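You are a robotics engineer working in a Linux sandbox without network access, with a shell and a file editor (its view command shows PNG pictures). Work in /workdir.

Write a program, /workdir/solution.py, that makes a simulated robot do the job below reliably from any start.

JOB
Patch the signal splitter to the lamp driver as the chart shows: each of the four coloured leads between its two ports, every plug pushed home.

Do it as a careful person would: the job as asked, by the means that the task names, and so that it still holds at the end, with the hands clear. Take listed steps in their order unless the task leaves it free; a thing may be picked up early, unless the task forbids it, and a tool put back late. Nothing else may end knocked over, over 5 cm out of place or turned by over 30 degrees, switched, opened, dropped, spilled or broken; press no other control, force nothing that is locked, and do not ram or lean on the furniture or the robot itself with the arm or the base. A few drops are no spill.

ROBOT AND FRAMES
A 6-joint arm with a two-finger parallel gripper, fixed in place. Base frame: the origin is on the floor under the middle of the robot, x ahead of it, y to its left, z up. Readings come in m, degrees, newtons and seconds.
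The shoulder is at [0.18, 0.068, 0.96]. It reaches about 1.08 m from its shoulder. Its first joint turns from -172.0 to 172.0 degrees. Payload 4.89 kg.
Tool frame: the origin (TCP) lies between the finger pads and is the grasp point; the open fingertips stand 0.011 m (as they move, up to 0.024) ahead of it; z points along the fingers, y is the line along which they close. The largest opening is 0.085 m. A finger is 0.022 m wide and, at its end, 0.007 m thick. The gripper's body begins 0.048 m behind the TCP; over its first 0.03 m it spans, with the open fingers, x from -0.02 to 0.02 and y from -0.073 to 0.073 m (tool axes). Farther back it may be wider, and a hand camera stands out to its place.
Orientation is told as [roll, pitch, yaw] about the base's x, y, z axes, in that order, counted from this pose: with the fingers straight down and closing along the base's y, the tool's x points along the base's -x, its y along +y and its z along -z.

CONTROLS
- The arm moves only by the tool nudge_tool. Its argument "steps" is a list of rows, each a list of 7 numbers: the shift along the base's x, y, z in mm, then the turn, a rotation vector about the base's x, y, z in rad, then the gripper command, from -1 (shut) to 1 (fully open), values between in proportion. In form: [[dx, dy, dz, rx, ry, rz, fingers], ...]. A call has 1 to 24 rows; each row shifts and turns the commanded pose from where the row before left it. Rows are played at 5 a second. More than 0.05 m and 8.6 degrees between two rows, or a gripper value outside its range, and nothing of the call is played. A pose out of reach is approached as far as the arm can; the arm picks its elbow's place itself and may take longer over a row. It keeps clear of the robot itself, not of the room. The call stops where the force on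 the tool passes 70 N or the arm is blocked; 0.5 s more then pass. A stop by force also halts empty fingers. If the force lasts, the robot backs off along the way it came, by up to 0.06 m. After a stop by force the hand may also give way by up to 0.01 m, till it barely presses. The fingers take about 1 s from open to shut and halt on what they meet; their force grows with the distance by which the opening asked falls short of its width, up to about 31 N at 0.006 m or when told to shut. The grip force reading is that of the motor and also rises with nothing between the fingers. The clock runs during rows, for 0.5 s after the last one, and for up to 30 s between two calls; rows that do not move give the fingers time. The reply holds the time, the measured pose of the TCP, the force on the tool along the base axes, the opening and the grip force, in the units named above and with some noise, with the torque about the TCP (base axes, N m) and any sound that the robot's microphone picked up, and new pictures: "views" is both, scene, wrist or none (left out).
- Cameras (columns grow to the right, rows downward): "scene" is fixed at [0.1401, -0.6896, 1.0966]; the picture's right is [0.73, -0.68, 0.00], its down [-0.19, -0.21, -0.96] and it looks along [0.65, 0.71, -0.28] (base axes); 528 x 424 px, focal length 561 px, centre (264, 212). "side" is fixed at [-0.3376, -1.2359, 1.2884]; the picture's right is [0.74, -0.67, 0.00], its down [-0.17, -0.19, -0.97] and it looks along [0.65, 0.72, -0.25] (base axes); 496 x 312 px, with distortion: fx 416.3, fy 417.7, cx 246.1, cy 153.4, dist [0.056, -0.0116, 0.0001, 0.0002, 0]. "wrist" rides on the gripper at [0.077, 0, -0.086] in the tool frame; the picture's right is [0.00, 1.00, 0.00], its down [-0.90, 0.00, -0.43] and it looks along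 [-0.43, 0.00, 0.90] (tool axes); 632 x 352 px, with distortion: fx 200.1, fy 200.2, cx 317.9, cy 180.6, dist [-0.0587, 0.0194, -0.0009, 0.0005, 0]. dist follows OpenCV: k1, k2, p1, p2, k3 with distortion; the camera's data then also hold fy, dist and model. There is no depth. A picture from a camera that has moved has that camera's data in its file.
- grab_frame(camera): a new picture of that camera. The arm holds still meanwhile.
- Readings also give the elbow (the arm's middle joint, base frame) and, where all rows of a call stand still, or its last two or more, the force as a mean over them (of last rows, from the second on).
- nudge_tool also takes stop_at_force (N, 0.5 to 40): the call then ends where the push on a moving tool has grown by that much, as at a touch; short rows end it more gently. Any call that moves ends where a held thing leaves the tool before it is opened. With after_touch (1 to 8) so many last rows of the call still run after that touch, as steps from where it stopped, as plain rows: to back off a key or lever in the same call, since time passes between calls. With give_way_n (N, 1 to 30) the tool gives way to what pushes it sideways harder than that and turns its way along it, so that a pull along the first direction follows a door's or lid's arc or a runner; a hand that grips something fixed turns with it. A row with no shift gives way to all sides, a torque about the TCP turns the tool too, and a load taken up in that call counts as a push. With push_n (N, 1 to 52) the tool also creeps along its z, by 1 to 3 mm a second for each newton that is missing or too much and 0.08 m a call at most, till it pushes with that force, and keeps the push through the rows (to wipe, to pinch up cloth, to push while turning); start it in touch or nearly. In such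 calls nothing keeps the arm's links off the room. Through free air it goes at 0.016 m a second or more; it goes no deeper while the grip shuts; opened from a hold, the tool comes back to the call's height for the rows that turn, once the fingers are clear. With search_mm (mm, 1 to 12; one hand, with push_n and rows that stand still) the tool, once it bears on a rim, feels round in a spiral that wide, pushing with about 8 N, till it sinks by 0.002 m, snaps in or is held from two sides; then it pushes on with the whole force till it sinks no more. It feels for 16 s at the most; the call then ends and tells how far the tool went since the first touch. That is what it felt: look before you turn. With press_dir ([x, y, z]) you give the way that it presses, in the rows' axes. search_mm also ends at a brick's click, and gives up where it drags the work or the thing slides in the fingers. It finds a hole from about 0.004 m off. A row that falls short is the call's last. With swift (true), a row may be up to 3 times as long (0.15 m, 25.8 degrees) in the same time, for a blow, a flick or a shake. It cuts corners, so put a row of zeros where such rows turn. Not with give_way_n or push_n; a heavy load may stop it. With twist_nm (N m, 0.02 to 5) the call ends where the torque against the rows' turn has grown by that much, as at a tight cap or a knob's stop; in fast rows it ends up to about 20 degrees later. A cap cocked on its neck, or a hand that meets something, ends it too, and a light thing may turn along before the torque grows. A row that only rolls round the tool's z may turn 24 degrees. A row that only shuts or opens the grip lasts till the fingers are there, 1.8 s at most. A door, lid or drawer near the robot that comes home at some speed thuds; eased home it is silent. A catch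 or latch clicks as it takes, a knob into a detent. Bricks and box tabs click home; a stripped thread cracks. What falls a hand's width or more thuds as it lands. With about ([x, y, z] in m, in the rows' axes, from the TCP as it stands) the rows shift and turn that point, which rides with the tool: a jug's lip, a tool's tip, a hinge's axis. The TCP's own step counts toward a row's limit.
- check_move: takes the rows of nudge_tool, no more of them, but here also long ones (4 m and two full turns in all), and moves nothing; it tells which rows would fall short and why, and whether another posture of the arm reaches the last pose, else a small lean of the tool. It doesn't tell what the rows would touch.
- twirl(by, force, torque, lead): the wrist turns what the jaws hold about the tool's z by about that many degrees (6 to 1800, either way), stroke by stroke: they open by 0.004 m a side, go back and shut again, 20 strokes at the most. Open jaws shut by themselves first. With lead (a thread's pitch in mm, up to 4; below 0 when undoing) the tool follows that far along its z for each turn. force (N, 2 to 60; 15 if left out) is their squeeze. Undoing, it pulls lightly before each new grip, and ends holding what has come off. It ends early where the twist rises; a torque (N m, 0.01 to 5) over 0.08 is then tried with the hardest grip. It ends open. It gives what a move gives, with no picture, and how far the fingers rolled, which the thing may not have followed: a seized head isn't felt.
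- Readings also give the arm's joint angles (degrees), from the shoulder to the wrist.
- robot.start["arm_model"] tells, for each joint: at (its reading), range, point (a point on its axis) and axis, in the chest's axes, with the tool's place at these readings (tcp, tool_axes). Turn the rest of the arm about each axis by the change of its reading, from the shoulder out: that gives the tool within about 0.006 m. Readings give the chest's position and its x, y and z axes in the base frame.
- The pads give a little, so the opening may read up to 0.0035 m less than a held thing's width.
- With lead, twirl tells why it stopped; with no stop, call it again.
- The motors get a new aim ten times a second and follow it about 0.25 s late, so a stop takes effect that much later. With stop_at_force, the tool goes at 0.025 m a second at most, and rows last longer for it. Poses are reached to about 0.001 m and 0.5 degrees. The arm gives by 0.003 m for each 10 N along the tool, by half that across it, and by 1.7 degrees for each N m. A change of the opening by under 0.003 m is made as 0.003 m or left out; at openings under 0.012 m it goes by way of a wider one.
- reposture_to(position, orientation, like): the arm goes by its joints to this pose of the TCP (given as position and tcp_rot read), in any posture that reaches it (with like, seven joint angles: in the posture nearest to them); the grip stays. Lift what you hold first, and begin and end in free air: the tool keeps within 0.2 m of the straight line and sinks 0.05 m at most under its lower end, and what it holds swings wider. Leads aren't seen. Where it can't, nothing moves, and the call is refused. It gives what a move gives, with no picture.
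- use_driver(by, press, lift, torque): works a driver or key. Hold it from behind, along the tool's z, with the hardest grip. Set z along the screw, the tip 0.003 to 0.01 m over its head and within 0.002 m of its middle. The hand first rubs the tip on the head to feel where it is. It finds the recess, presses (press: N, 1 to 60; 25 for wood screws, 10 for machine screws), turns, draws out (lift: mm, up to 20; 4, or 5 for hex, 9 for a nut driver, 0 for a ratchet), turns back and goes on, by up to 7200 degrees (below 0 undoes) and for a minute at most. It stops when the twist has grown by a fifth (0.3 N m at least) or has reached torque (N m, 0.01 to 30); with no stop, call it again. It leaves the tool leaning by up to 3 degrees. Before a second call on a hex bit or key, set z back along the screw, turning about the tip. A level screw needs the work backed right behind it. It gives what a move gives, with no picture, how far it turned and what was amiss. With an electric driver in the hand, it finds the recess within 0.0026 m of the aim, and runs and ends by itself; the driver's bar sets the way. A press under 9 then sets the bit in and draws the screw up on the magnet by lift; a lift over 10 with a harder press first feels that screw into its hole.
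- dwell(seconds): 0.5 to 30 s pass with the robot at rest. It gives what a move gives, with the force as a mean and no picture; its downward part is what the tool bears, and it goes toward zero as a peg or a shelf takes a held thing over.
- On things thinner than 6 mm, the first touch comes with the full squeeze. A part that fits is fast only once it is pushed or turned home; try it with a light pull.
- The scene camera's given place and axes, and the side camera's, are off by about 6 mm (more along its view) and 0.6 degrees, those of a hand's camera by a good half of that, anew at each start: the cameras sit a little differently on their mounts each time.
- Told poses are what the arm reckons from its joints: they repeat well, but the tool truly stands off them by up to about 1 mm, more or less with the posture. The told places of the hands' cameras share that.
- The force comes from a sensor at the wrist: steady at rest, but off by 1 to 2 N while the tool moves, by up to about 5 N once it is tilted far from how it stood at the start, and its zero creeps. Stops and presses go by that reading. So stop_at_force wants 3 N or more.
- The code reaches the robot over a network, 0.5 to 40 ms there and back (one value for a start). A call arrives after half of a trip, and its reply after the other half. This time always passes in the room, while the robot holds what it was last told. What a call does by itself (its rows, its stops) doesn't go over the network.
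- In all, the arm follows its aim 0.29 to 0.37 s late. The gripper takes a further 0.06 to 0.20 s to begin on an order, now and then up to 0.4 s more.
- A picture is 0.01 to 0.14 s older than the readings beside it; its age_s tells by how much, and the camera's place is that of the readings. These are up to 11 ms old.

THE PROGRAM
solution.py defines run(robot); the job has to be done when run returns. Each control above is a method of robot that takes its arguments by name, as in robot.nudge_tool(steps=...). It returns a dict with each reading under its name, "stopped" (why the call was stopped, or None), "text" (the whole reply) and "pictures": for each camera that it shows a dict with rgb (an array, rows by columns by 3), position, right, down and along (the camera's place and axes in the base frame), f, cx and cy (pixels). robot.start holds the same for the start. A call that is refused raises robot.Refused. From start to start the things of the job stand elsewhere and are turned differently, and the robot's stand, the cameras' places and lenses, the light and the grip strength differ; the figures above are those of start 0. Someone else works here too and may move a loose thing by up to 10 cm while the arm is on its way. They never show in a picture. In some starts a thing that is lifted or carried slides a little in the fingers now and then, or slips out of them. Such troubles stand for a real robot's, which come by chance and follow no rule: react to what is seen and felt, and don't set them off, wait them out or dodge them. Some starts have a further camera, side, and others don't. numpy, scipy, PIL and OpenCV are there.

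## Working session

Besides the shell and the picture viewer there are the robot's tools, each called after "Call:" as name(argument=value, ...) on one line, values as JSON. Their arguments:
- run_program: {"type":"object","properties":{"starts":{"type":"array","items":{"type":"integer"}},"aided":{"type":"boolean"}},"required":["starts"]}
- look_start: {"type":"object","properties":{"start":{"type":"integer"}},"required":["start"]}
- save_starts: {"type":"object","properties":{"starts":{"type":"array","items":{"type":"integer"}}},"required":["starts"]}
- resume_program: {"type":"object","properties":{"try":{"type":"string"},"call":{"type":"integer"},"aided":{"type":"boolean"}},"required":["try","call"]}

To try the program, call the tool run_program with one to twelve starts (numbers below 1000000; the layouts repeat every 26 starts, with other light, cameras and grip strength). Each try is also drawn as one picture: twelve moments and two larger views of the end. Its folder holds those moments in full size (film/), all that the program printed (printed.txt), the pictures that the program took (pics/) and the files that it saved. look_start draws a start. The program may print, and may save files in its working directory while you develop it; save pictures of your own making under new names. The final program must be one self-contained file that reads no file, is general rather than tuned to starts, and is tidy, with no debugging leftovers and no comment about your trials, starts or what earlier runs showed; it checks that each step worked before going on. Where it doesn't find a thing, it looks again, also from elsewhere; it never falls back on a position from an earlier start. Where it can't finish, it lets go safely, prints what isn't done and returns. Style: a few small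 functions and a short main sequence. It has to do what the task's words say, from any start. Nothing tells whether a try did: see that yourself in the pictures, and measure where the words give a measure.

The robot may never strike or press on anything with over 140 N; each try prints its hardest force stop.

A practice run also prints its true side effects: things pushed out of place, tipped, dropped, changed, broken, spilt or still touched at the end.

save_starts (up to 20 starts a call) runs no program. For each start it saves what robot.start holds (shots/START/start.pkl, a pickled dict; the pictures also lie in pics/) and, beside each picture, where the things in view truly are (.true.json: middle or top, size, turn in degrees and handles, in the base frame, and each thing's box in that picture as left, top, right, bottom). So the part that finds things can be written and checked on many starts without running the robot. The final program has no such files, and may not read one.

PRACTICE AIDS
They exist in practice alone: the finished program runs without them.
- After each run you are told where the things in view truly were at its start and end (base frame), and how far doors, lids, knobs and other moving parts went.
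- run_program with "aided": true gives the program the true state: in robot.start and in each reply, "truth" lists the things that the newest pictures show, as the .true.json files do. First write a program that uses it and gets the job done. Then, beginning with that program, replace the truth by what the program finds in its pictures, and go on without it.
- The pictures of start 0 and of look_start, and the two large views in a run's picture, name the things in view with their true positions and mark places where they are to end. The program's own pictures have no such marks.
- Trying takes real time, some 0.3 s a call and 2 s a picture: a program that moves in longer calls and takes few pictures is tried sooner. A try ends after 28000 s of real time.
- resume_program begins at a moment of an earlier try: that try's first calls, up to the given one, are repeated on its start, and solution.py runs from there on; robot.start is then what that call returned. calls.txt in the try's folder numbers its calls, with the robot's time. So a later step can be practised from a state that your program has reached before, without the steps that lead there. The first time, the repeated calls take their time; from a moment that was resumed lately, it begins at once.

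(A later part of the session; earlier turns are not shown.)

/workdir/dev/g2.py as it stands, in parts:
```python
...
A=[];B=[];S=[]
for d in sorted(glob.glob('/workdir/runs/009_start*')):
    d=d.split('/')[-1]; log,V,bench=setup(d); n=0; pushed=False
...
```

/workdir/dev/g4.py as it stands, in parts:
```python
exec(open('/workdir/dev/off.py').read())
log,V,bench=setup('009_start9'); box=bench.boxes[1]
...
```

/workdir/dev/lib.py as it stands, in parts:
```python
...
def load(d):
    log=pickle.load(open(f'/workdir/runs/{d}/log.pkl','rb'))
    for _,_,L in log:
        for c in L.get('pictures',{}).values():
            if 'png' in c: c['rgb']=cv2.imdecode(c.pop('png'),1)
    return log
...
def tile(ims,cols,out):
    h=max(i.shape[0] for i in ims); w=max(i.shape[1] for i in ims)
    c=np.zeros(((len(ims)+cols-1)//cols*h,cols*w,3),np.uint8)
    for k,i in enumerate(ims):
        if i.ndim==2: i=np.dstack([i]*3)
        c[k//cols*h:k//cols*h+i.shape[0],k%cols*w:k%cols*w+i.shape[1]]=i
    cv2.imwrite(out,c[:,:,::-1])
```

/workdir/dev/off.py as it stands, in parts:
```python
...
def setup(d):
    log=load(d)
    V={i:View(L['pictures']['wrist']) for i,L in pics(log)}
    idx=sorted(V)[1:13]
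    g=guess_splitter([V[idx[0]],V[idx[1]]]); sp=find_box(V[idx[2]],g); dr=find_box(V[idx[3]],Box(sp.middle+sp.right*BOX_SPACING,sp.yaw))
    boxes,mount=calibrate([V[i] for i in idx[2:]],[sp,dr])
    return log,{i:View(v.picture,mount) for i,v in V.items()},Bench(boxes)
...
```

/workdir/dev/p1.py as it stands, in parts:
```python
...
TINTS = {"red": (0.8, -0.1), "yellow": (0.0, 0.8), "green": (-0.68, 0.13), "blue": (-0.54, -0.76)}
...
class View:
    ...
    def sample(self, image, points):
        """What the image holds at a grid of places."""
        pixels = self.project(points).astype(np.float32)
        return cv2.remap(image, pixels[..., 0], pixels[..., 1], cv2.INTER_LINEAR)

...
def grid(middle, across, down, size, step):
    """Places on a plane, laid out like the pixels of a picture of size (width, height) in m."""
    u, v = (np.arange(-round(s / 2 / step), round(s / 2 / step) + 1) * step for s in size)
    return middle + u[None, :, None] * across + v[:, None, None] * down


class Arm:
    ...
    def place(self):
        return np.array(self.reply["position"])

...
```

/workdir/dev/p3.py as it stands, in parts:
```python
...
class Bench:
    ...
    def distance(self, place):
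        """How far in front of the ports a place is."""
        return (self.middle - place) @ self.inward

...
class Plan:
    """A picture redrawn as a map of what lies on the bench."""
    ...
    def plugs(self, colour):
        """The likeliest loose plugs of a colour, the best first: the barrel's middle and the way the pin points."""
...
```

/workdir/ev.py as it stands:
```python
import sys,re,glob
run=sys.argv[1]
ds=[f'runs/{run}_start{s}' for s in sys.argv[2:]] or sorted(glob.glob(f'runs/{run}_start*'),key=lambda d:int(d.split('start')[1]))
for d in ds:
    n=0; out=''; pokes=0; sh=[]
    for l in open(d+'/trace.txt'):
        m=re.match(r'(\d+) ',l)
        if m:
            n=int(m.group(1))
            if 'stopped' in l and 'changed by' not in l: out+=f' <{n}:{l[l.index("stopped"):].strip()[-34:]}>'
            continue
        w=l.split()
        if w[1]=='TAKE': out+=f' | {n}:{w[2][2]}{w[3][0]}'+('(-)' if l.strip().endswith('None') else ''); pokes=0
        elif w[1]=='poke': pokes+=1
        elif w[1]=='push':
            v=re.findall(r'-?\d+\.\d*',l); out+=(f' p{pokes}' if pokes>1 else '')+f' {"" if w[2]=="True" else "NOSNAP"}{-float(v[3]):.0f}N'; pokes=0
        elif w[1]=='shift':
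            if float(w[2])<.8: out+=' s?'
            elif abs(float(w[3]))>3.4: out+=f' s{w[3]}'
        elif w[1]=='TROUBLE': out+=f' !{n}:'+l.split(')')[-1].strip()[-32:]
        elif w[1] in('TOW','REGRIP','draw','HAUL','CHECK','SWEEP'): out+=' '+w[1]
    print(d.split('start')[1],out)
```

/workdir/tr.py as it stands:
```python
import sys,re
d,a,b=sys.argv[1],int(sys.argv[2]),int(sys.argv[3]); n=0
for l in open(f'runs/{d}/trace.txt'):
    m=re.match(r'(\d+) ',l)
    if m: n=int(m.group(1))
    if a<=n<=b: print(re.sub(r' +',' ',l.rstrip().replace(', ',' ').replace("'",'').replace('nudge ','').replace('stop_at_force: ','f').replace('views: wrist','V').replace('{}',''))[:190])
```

View /workdir/v/a.png

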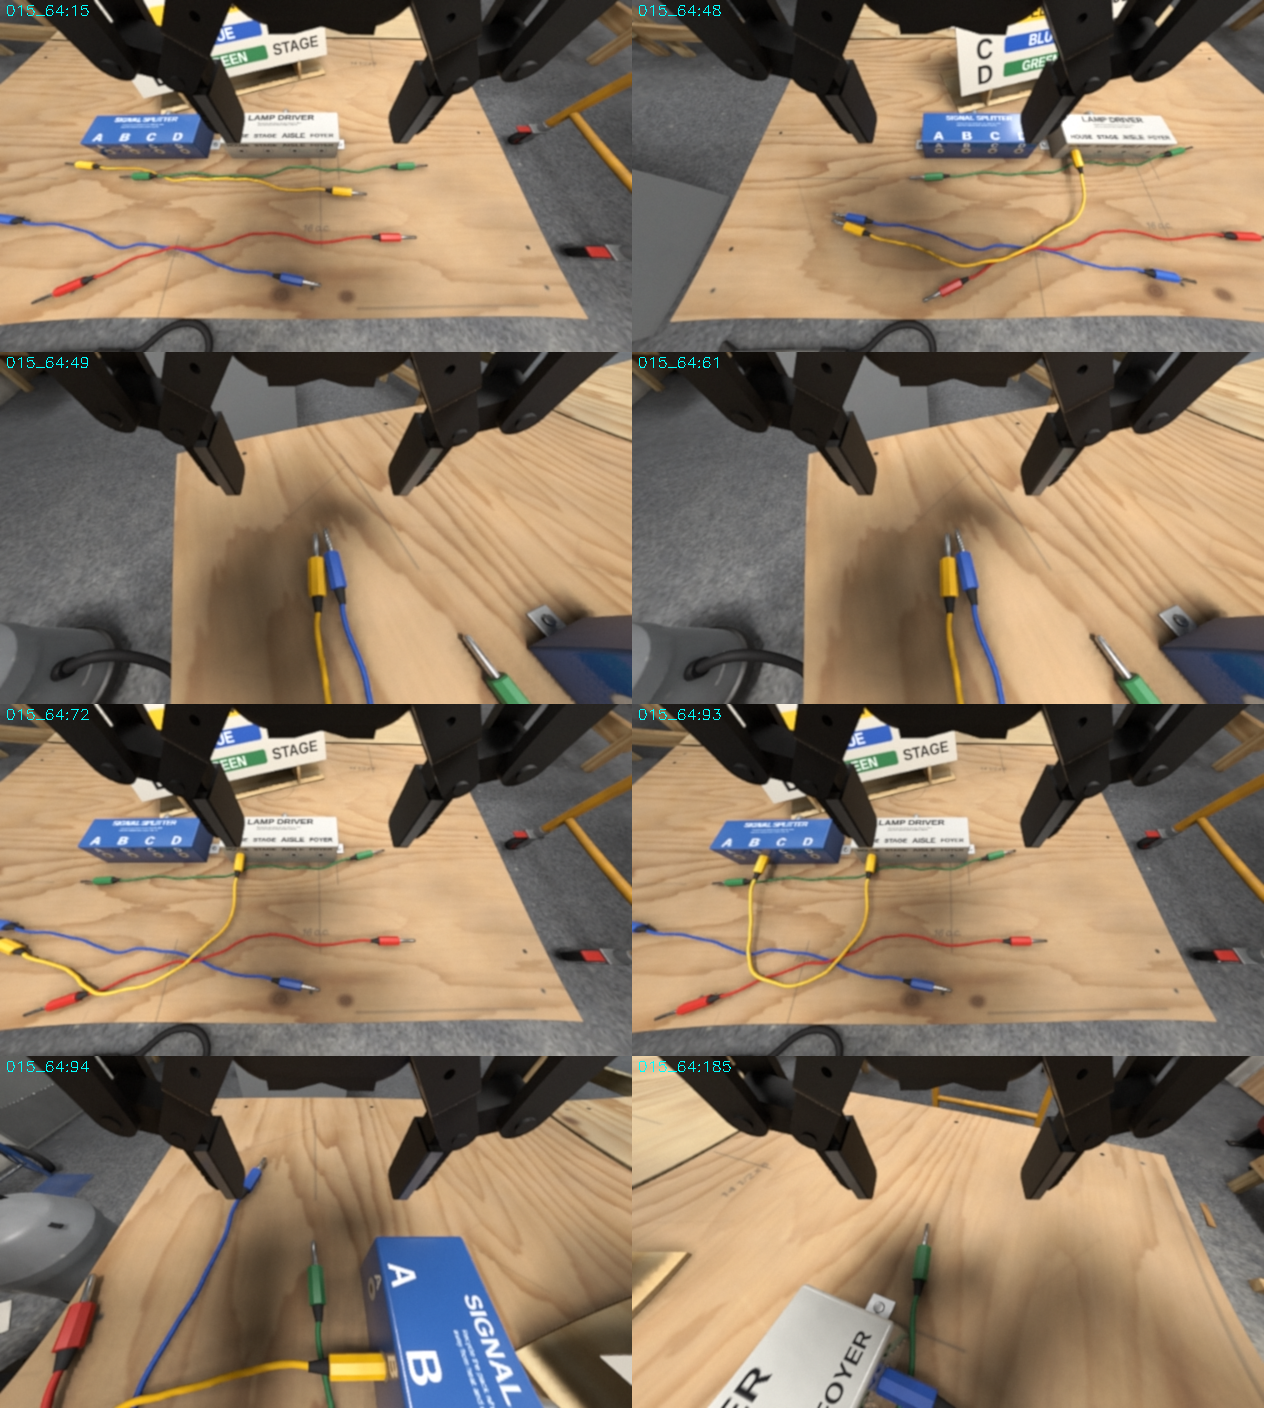

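```bash
cd /workdir && python3 tr.py 015_start57 16 70 | cut -c1-150 | grep -v ' 1 \[' | head -60
```

```text
16 14 [ 40. -179.4 -164.2] g1.00 {V} -> 48.0 [0.6282 -0.5293 0.8418] [0.1 -7.9 -89.9] [1.0 0.8 -0.7] [-0.1 0.13 0.0] 0.0853 0.1
 # TAKE (green 1) Spot(score=0.9630001783370972 place=array([ 0.6292 -0.509 0.7281]) yaw=265.0) (0.0 8)
17 5 [ 1.7 28.9 -16.7] g-0.39 -> 50.9 [0.6299 -0.5003 0.8254] [-0.3 -8.2 -95.1] [0.5 0.3 -0.9] [-0.05 0.06 0.01] 0.0265 0.1
18 16 [ 0. -0.1 -78.5] g-0.39 {f6} -> 54.7 [0.6302 -0.5006 0.7466] [0.0 -7.9 -95.2] [0.5 0.8 -0.5] [-0.11 0.07 0.02] 0.0265 0.1
19 3 [0. 0. 0.] g-1.00 -> 56.5 [0.6302 -0.5006 0.7467] [0.0 -7.9 -94.7] [0.4 0.2 -0.8] [-0.05 0.08 0.02] 0.0155 31.1
20 16 [ 0. 0. 78.4] g-1.00 {f9} -> 60.4 [0.6298 -0.4998 0.8251] [0.0 -7.9 -94.7] [0.9 0.5 -1.5] [-0.06 0.13 -0.01] 0.0155 30.1
21 4 [16.9 0. 0. ] g-1.00 {f9} -> 61.8 [0.6466 -0.5003 0.8249] [0.0 -7.9 -94.6] [0.2 0.4 -0.6] [-0.05 0.03 0.01] 0.0155 30.1
 # SWEEP
22 24 [-3.6 97.8 69.3] g-1.00 {f9} -> 67.2 [0.6444 -0.4018 0.895] [6.3 -14.6 -85.1] [0.5 -0.4 -1.0] [0.01 0.04 -0.01] 0.0155 30.8
23 24 [-3.6 97.8 69.3] g-1.00 {f9} -> 72.7 [0.6419 -0.3028 0.9647] [11.7 -22.1 -75.6] [0.7 -0.1 -1.4] [-0.02 0.01 -0.03] 0.0155 30.3
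24 24 [-3.6 97.8 69.3] g-1.00 {f9} -> 78.1 [0.6394 -0.205 1.034] [15.9 -30.5 -66.4] [1.3 -0.5 -1.7] [0.0 0.04 -0.03] 0.0155 30.4
25 24 [-3.6 97.8 69.3] g-1.00 {f9} -> 83.5 [0.6375 -0.1067 1.1035] [18.8 -39.5 -57.1] [1.4 -1.0 -1.5] [0.06 0.0 -0.01] 0.0155 30.7
26 24 [-3.6 97.8 69.3] g-1.00 {f9} -> 89.0 [0.6343 -0.0083 1.173] [19.9 -48.4 -46.8] [2.1 -1.2 -1.3] [0.08 0.03 0.02] 0.0155 30.8
27 24 [-3.6 97.8 69.3] g-1.00 {f9} -> 94.4 [0.6326 0.0902 1.2425] [18.1 -57.7 -34.4] [2.1 -1.7 -0.8] [0.1 0.04 0.1] 0.0155 30.6
28 24 [-3.6 97.8 69.3] g-1.00 {f9} -> 99.8 [0.6303 0.1881 1.3118] [10.1 -66.2 -16.3] [2.5 -1.7 -0.5] [0.09 0.08 0.15] 0.0155 30.6
29 14 [-2.1 57. 40.4] g-1.00 {f9} -> 103.3 [0.6284 0.2461 1.3531] [1.5 -70.3 -1.7] [2.4 -1.7 -1.2] [0.07 -0.02 0.17] 0.0155 31.0
30 24 [ 3. -82.5 -86.2] g-1.00 {f9} -> 108.7 [0.631 0.1646 1.2668] [0.8 -60.6 -1.3] [2.3 -1.7 -0.2] [0.1 0.14 0.17] 0.0155 30.4
31 24 [ 3. -82.5 -86.2] g-1.00 {f9} -> 114.1 [0.6334 0.0829 1.1802] [0.4 -50.3 -0.7] [2.2 -1.0 0.9] [0.07 0.3 0.09] 0.0155 30.5
32 24 [ 3. -82.5 -86.2] g-1.00 {f9} -> 119.6 [0.6359 0.0013 1.0941] [0.3 -40.5 -0.7] [1.5 -0.3 0.4] [0.01 0.19 0.0] 0.0155 31.0
33 24 [ 3. -82.5 -86.2] g-1.00 {f9} -> 125.0 [0.6385 -0.0806 1.0073] [0.3 -30.4 -0.7] [1.0 -0.6 0.1] [0.06 0.12 0.03] 0.0155 30.7
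34 24 [ 3. -82.5 -86.2] g-1.00 {f9} -> 130.4 [0.641 -0.1623 0.9211] [0.1 -20.2 -0.7] [0.3 -0.3 0.3] [0.01 0.06 0.03] 0.0155 31.1
35 24 [ 3. -82.5 -86.2] g-1.00 {f9} -> 135.9 [0.6429 -0.2438 0.8346] [0.1 -10.1 -0.9] [0.9 0.1 -0.3] [-0.04 0.11 0.0] 0.0155 30.9
36 3 [ 0.4 -10.3 -10.8] g-1.00 {f9} -> 137.1 [0.6433 -0.2536 0.8237] [0.1 -8.8 -0.8] [0.5 0.5 0.2] [-0.08 0.05 0.0] 0.0155 29.7
37 13 [ 3.2 -5.3 -51.4] g-1.00 {f9 V} -> 140.3 [0.6465 -0.2595 0.7717] [0.0 -8.0 0.2] [0.8 0.2 0.0] [-0.04 0.11 0.0] 0.0155 30.6
 # shift 1.93 -3.7 0.91
38 3 [12.8 0.6 0.6] g-1.00 -> 141.7 [0.6595 -0.2588 0.7729] [0.0 -8.1 0.2] [0.2 -0.1 0.1] [-0.01 0.03 0.0] 0.0155 30.8
39 12 [22.8 -0.1 -0.6] g-1.00 {f15} -> 143.6 [0.6649 -0.259 0.772] [0.1 -7.8 0.1] [-0.7 0.6 -0.6] [-0.07 -0.05 0.0] 0.0155 31.2 stopped in row 7: the 
 # poke 0.0 0.0 [-1.4 -0.1 -0.3]
41 2 [-0.5 -0.5 3.3] g-1.00 -> 145.5 [0.659 -0.2586 0.7754] [0.1 -7.8 0.1] [0.7 0.6 0.5] [-0.1 0.1 -0.03] 0.0155 31.2
42 12 [23.3 -0.3 0.4] g-1.00 {f15} -> 147.5 [0.6649 -0.2591 0.7756] [0.2 -7.4 0.1] [-0.4 0.6 -0.7] [-0.07 0.05 0.01] 0.0155 31.0 stopped in row 7: the
 # poke 0.0 0.0035 [-1.4 -0.2 3.3]
44 2 [-0.6 -0.2 -6.9] g-1.00 -> 149.3 [0.6587 -0.2588 0.7694] [-0.2 -8.3 0.2] [0.3 0.0 0.0] [0.0 0.03 0.01] 0.0155 30.7
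45 12 [23.6 -0.1 -0.6] g-1.00 {f15} -> 152.0 [0.6722 -0.259 0.7675] [-0.1 -7.6 0.1] [-0.1 -0.1 -0.7] [-0.05 0.41 0.01] 0.0155 30.5 stopped in row 11: 
 # poke 0.0 -0.0035 [ 5.9 -0.1 -4.8]
46 2 [-12.9 0.1 1.3] g-1.00 -> 153.0 [0.6595 -0.2592 0.7699] [-0.1 -8.8 0.1] [0.7 -0.1 0.0] [0.0 0.11 -0.01] 0.0155 30.7
47 2 [-0.2 0.3 9.4] g-1.00 -> 154.1 [0.6589 -0.2587 0.779] [0.2 -7.5 0.1] [1.0 1.1 -0.1] [-0.17 0.13 -0.03] 0.0155 31.2
48 12 [23.4 -0.2 0.3] g-1.00 {f15} -> 156.0 [0.6648 -0.2587 0.7794] [0.3 -7.1 0.1] [-0.6 0.1 0.1] [-0.02 0.12 0.01] 0.0155 31.3 stopped in row 7: the 
 # poke 0.0 0.007 [-1.5 0.2 7.1]
50 3 [ -0.4 -0.1 -13.5] g-1.00 -> 158.0 [0.6593 -0.2593 0.7658] [0.3 -7.9 0.1] [0.5 0.4 0.5] [-0.05 0.07 0.0] 0.0155 31.0
51 12 [23. 0.4 -0.5] g-1.00 {f15} -> 160.1 [0.6652 -0.2593 0.7653] [0.3 -7.8 0.1] [0.0 -0.5 -0.1] [0.05 -0.01 0.02] 0.0155 30.2 stopped in row 8: the 
 # poke 0.0 -0.007 [-1.1 -0.4 -7. ]
53 2 [-0.8 -2.9 9.4] g-1.00 -> 161.9 [0.6588 -0.2616 0.7753] [-0.1 -8.2 0.2] [0.7 0.3 -0.1] [-0.06 0.09 -0.02] 0.0155 30.6
54 12 [23.5 -0.3 -1. ] g-1.00 {f15} -> 163.9 [0.665 -0.2622 0.7742] [-0.1 -7.8 0.1] [-1.1 0.7 0.5] [-0.07 0.0 -0.02] 0.0155 31.0 stopped in row 7: the
 # poke 0.003 0.002 [-1.3 -3.3 1.9]
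56 2 [-0.6 5.3 -0.1] g-1.00 -> 165.8 [0.6592 -0.2566 0.7743] [-0.1 -7.8 0.6] [0.7 0.1 -0.5] [-0.04 0.09 0.01] 0.0155 30.3
57 12 [23.1 0.7 -0. ] g-1.00 {f15} -> 167.8 [0.6651 -0.256 0.7739] [0.0 -7.6 0.6] [-0.3 0.2 -0.4] [-0.03 0.05 -0.01] 0.0155 30.7 stopped in row 7: the
 # poke -0.003 0.002 [-1.2 2.9 1.6]
59 2 [-0.9 -6.2 -5. ] g-1.00 -> 169.6 [0.6588 -0.2614 0.7699] [0.0 -8.3 0.1] [0.6 0.1 0.5] [-0.03 0.09 0.02] 0.0155 30.4
60 12 [23.5 -0.5 0.4] g-1.00 {f15} -> 171.7 [0.6652 -0.262 0.7693] [0.1 -7.9 0.1] [-0.1 0.1 -0.1] [-0.02 -0.02 0.01] 0.0155 30.8 stopped in row 8: the
 # poke 0.003 -0.002 [-1.1 -3.1 -3. ]
62 2 [-0.1 6.2 -0.6] g-1.00 -> 173.6 [0.6592 -0.2563 0.7706] [0.1 -7.9 0.1] [1.4 -0.1 -0.2] [0.01 0.17 -0.01] 0.0155 31.0
63 12 [23.1 0.4 -0.3] g-1.00 {f15} -> 175.6 [0.6652 -0.2552 0.7698] [-0.1 -7.9 0.1] [0.3 -0.1 0.0] [0.02 0.14 0.02] 0.0155 31.2 stopped in row 8: the 
 # poke -0.003 -0.002 [-1.1 3.7 -2.5]
 # TROUBLE (green 1) the pin did not find the hole
65 11 [-50. -0. 0.] g-1.00 {f9} -> 179.3 [0.6104 -0.2564 0.7713] [-0.2 -7.9 0.1] [0.6 0.0 -0.3] [0.0 0.07 0.0] 0.0155 30.7
66 5 [ 0. 0. -21.2] g-1.00 {f5} -> 180.9 [0.6107 -0.2563 0.7498] [-0.2 -7.8 0.1] [0.9 0.0 1.2] [-0.03 0.1 0.01] 0.0155 30.7
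67 3 [0. 0. 0.] g-0.39 -> 182.5 [0.6107 -0.2563 0.7498] [-0.2 -7.8 0.1] [0.7 -0.3 0.4] [0.02 0.1 0.01] 0.0265 0.0
68 4 [ 0. 0. 75.3] g-0.39 -> 184.0 [0.6102 -0.256 0.8249] [-0.2 -7.8 0.1] [1.0 0.4 -0.1] [-0.06 0.13 -0.01] 0.0265 0.1
69 9 [ 69.2 -173.9 158.4] g1.00 {V} -> 186.4 [0.679 -0.43 0.9829] [0.2 7.6 0.1] [0.0 0.3 -0.3] [-0.06 0.0 0.01] 0.0848 0.1
70 17 [ -0. 560.1 0.4] g1.00 {V} -> 190.6 [0.6794 0.1294 0.9835] [0.0 8.3 0.1] [-0.4 0.8 -0.6] [-0.12 -0.05 0.03] 0.0848 0.1
```

```bash
cd /workdir && cat dev/off.py dev/lib.py | head -70; python3 - <<'E'
import json,glob
for s in range(26):
    out={}
    for f in glob.glob(f'shots/{s}/pics/*.true.json')+glob.glob(f'shots/{s}/*.true.json'):
        T=json.load(open(f))
        for t in (T if isinstance(T,list) else T.get('things',[])):
            if 'plug' not in t['name'] and 'lead' not in t['name']: out[t['name']]={k:v for k,v in t.items() if k not in('name','box')}
    print(s,out)
E
```

```text
import sys,time,re; sys.path.insert(0,'/workdir/dev')
from lib import *
exec(''.join(open(f'/workdir/dev/p{i}.py').read() for i in (1,2,3,4)))
np.set_printoptions(precision=4,suppress=True,linewidth=200,legacy='1.25')
NOTE=lambda *a: None
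def setup(d):
    log=load(d)
    V={i:View(L['pictures']['wrist']) for i,L in pics(log)}
    idx=sorted(V)[1:13]
    g=guess_splitter([V[idx[0]],V[idx[1]]]); sp=find_box(V[idx[2]],g); dr=find_box(V[idx[3]],Box(sp.middle+sp.right*BOX_SPACING,sp.yaw))
    boxes,mount=calibrate([V[i] for i in idx[2:]],[sp,dr])
    return log,{i:View(v.picture,mount) for i,v in V.items()},Bench(boxes)
def paint(L):
    o=np.zeros(L['red'].shape+(3,),dtype=np.float32)
    for n,c in dict(red=(255,0,0),yellow=(255,255,0),green=(0,255,0),blue=(0,80,255),black=(160,0,160)).items():
        o+=L[n][...,None]*np.array(c)
    o+=L['wood'][...,None]*50
    return np.clip(o,0,255).astype(np.uint8)
import pickle, cv2, numpy as np
def load(d):
    log=pickle.load(open(f'/workdir/runs/{d}/log.pkl','rb'))
    for _,_,L in log:
        for c in L.get('pictures',{}).values():
            if 'png' in c: c['rgb']=cv2.imdecode(c.pop('png'),1)
    return log
def pics(log,cam='wrist'):
    return [(i,L) for i,(_,_,L) in enumerate(log) if cam in L.get('pictures',{})]
def tile(ims,cols,out):
    h=max(i.shape[0] for i in ims); w=max(i.shape[1] for i in ims)
    c=np.zeros(((len(ims)+cols-1)//cols*h,cols*w,3),np.uint8)
    for k,i in enumerate(ims):
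        if i.ndim==2: i=np.dstack([i]*3)
        c[k//cols*h:k//cols*h+i.shape[0],k%cols*w:k%cols*w+i.shape[1]]=i
    cv2.imwrite(out,c[:,:,::-1])
0 {}
1 {}
2 {}
3 {}
4 {}
5 {}
6 {}
7 {}
8 {}
9 {}
10 {}
11 {}
12 {}
13 {}
14 {}
15 {}
16 {}
17 {}
18 {}
19 {}
20 {}
21 {}
22 {'patch chart': {'centre': [1.0, 0.098, 0.877], 'size': [0.42, 0.152, 0.314], 'yaw': -76.0, 'tilt': 0, 'foot_top_z': [0.72, 1.034]}}
23 {}
24 {}
25 {}
```

```bash
cd /workdir && cat > dev/x2.py <<'E'
exec(open('/workdir/dev/off.py').read())
import glob,multiprocessing as mp
ds={}
for d in sorted(glob.glob('/workdir/runs/01[2-5]_start*')+glob.glob('/workdir/runs/009_start*')):
    ds[int(d.split('start')[1])%26]=d.split('/')[-1]
def f(k):
    try:
        log,V,b=setup(ds[k])
    except Exception as e: return np.zeros((10,10,3),np.uint8)
    idx=sorted(V)[14:16]
    G=grid(b.middle+0.13*b.inward,b.right,-b.inward,(0.8,0.3),0.0025)
    im=[V[i].sample(V[i].rgb,G) for i in idx]
    if V[idx[0]].eye[1]<V[idx[1]].eye[1]: im=im[::-1]
    w=im[0].shape[1]//2
    o=np.hstack([im[1][:,:w],im[0][:,w:]]).copy()
    for d in (0,.1,.2): 
        r=int((0.28-d)/0.0025); o[r,::4]=(255,0,255)
    cv2.putText(o,str(k),(3,14),0,.5,(0,255,255),1)
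    return o
with mp.Pool(4) as p: ims=p.map(f,sorted(ds))
tile(ims,4,'v/a.png')
E
nproc; python3 dev/x2.py
```

```text
2
```

View /workdir/v/a.png

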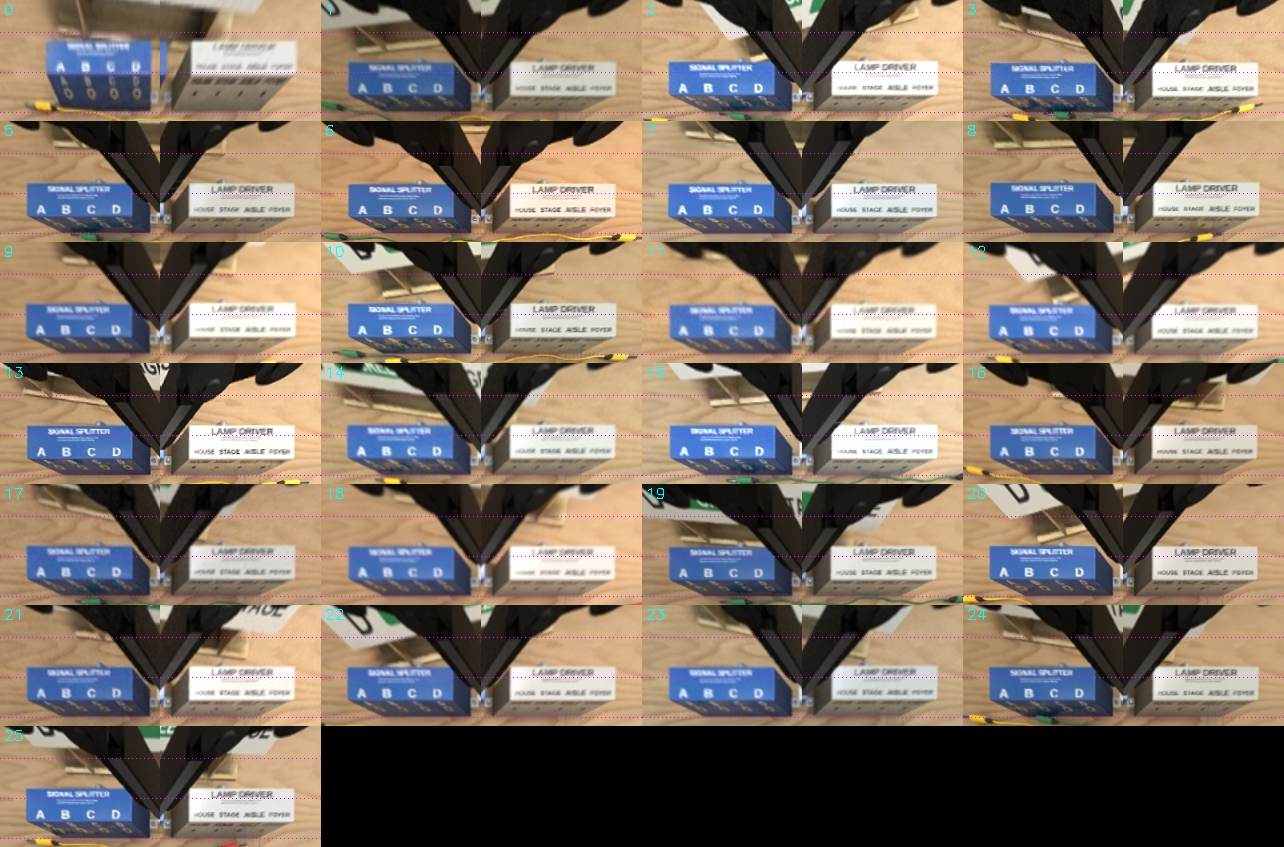

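```bash
cd /workdir && cat > dev/x3.py <<'E'
exec(open('/workdir/dev/off.py').read())
import glob,multiprocessing as mp
ds=[d.split('/')[-1] for r in sys.argv[1:] for d in sorted(glob.glob(f'/workdir/runs/{r}_start*'))]
def f(d):
    log,V,b=setup(d)
    n=0; ev=[]; tag=''
    for l in open(f'/workdir/runs/{d}/trace.txt'):
        m=re.match(r'(\d+) ',l)
        if m: n=int(m.group(1)); continue
        w=l.split()
        if w[1]=='choose': ev.append((n,tag,l)); tag=''
        elif w[1]=='TAKE': tag+=w[2][2]+w[3][0]
        elif w[1] in('TOW','draw','SWEEP','HAUL','TROUBLE'): tag+='/'+w[1]
    last={}; out=[]
    for n,tag,l in ev[:14]:
        plans=[Plan(V[i],b,b.middle-0.13*b.inward+np.sign((V[i].eye-b.middle)@b.right)*0.2*b.right,(0.6,1.0),0.002) for i in (n-1,n) if i in V]
        for c in TINTS:
            if l.count(c)<2: continue
            found=sorted([p for pl in plans for p in pl.plugs(c)[:3]],key=lambda p:-p.score); kept=[]
            for p in found:
                if len(kept)<2 and all(np.linalg.norm(p.place-k.place)>.04 for k in kept): kept.append(p)
            if len(kept)<2: continue
            kept.sort(key=lambda p:p.place@b.right)
            dd=np.array([b.distance(p.place) for p in kept])
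            if c in last and ((dd-last[c]>0.012)&(dd>0.19)).any(): out.append(f'{n}:{tag} {c} {np.round(last[c],3)}->{np.round(dd,3)}')
            last[c]=dd
    return d,out
with mp.Pool(2) as p:
    for d,o in p.imap(f,ds):
        if o: print(d,*o,sep='\n    ',flush=True)
E
timeout 570 python3 dev/x3.py 014 015
```

```text
014_start31
    52:g0/TOW blue [0.132 0.214]->[0.154 0.232]
    72:g0/draw red [0.202 0.154]->[0.236 0.154]
    72:g0/draw blue [0.154 0.232]->[0.188 0.262]
014_start35
    84:y1/TOW blue [0.21 0.13]->[0.222 0.13 ]
    124:g0 blue [0.224 0.13 ]->[0.262 0.13 ]
014_start41
    192:/HAUL green [0.016 0.008]->[0.208 0.118]
015_start51
    62:g0/TOW blue [0.22  0.112]->[0.238 0.112]
015_start57
    124:y1 blue [0.132 0.214]->[0.154 0.234]
015_start59
    110:g1/SWEEP red [0.192 0.096]->[0.206 0.068]
015_start61
    73:g0 blue [0.21  0.128]->[0.228 0.13 ]
    129:y1/draw blue [0.228 0.13 ]->[0.244 0.13 ]
015_start64
    72:y0/TOW red [0.236 0.16 ]->[0.25  0.158]
```

```bash
cd /workdir && cp dev/p4.py dev/p4_v15.txt && cat dev/mkres.py && python3 ev.py 014 35 31 | cut -c1-400 && python3 tr.py 014_start35 100 112 | cut -c1-150
```

```text
# usage: mkres.py run_start seated(e.g. r0,r1,..) [extra code]  -> solution.py that skips the survey
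exec(open('/workdir/dev/off.py').read())
d=sys.argv[1]; log,V,bench=setup(d); CN=dict(r='red',y='yellow',g='green',b='blue')
v=next(iter(V.values())); told=View(v.picture)
mount=np.r_[(v.eye-told.eye)@told.axes.T, Rotation.from_matrix(v.axes@told.axes.T).as_rotvec()]
seated={(CN[s[0]],int(s[1])) for s in sys.argv[2].split(',') if s}
code=f'''
_Arm = Arm
def Arm(robot):
    robot.start.setdefault('arm_model', {{'point': [[0.06, 0, 0]]}})
    arm = _Arm(robot); arm.mount = np.array({mount.tolist()}); return arm
def survey(arm):
    bench = Bench([Box(m, y) for m, y in {[(b.middle.tolist(),float(b.yaw)) for b in bench.boxes]}])
    chart = {{'red':(0,2),'yellow':(1,0),'blue':(2,3),'green':(3,1)}}
    bench.ports = {{(n, s): bench.boxes[s].ports[chart[n][s]] for n in chart for s in (0, 1)}}
    bench.seated = set({list(seated)}); bench.home = set(bench.seated)
    {sys.argv[3] if len(sys.argv)>3 else ''}
    return bench
'''
open('/workdir/solution.py','w').write(''.join(open(f'/workdir/dev/p{i}.py').read() for i in (1,2,3,4))+code+open('/workdir/dev/log.py').read())
35  | 16:y0 22N | 40:y1(-) !41:d is no longer free where it was | 44:g1 16N | 66:g0(-) !66:s no room to take the green lead | 69:g0(-) !69:s no room to take the green lead | 72:y1(-) TOW | 85:y1 9N | 104:g0 12N | 125:r0 12N | 145:r1 24N | 170:b0 11N | 190:b1 23N CHECK
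31  | 16:g1 9N | 37:g0(-) !38:d is no longer free where it was | 41:g0(-) TOW | 53:g0 draw 9N | 73:y0 12N | 94:y1(-) TOW !101:the lead caught on something | 108:y1 15N | 129:b1 9N | 149:b0 s-4.2 18N | 169:r0 24N | 193:r1 13N CHECK
100 3 [ 0. 0. 52.2] g-0.39 -> 302.6 [0.7959 -0.0572 0.8251] [-0.2 -7.9 0.1] [0.6 -0.5 -1.0] [0.05 0.06 -0.01] 0.0264 0.1
101 4 [ 0.2 0.4 -0. ] g-0.39 {V} -> 304.0 [0.7958 -0.0571 0.8248] [-0.2 -7.9 0.1] [0.6 -0.8 -1.2] [0.09 0.05 0.0] 0.0264 0.0
 # shift 1.94 1.3 0.9
102 9 [ -16.7 -222.5 158.5] g1.00 {V} -> 306.5 [0.7791 -0.2795 0.9831] [0.0 8.0 0.0] [0.7 -1.2 -0.5] [0.18 0.11 -0.04] 0.0853 0.0
103 16 [ 0.2 559.9 0.2] g1.00 {V} -> 310.4 [0.7789 0.2811 0.9827] [0.0 7.9 0.0] [0.4 -1.6 -0.7] [0.24 0.05 -0.04] 0.0853 0.1
 # choose [(2.3 (red 0)) (4.3 (red 1)) (-4.0 (green 0)) (4.8 (blue 0)) (4.4 (blue 1))]
104 7 [ -15.6 -54.8 -141.1] g1.00 {V} -> 318.1 [0.7632 0.226 0.8423] [0.1 -7.9 29.8] [0.7 -1.0 -0.7] [0.15 0.07 0.03] 0.0853 0.1
 # TAKE (green 0) Spot(score=0.9957926273345947 place=array([0.7472 0.2174 0.7281]) yaw=35.0) (0.0 8)
105 5 [-23.1 -13.6 -17.2] g-0.39 -> 321.0 [0.7407 0.2118 0.8247] [0.1 -8.0 35.1] [0.5 -0.5 -0.5] [0.08 0.05 0.01] 0.026 0.2
106 16 [ -0.6 0.6 -77.8] g-0.39 {f6} -> 324.8 [0.7401 0.2121 0.7459] [0.1 -7.9 35.1] [0.7 -0.8 -0.8] [0.11 0.08 0.02] 0.026 0.1
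107 3 [0. 0. 0.] g-1.00 -> 326.6 [0.74 0.2121 0.7459] [0.1 -7.9 35.1] [0.7 -0.7 -0.3] [0.1 0.08 0.02] 0.0161 31.1
108 16 [ 0. 0. 79.2] g-1.00 {f9} -> 330.5 [0.74 0.2117 0.8243] [0.1 -7.9 35.1] [0.1 -1.1 -1.6] [0.17 -0.03 0.0] 0.0161 30.4
109 2 [ 6.1 -0. 0. ] g-1.00 {f9} -> 331.5 [0.7462 0.2123 0.8245] [0.1 -8.0 35.1] [0.5 -1.0 -0.9] [0.15 0.06 0.02] 0.0161 30.8
110 24 [ -0.1 -119.8 0.4] g-1.00 {f9} -> 336.9 [0.7465 0.0917 0.8251] [0.1 -7.8 7.9] [0.8 -0.8 -0.9] [0.14 0.08 0.0] 0.0161 30.7
111 7 [ -0. -34.9 0.1] g-1.00 {f9} -> 338.9 [0.7467 0.057 0.8247] [-0.1 -7.7 -0.2] [0.2 -0.6 -0.1] [0.09 0.01 -0.01] 0.0161 30.5
112 13 [ -0.6 0.5 -53.3] g-1.00 {f9 V} -> 342.2 [0.746 0.0574 0.7719] [0.0 -8.1 0.2] [0.4 -0.7 -0.3] [0.08 0.04 0.01] 0.0161 30.8
 # shift 1.81 -2.7 0.85
```

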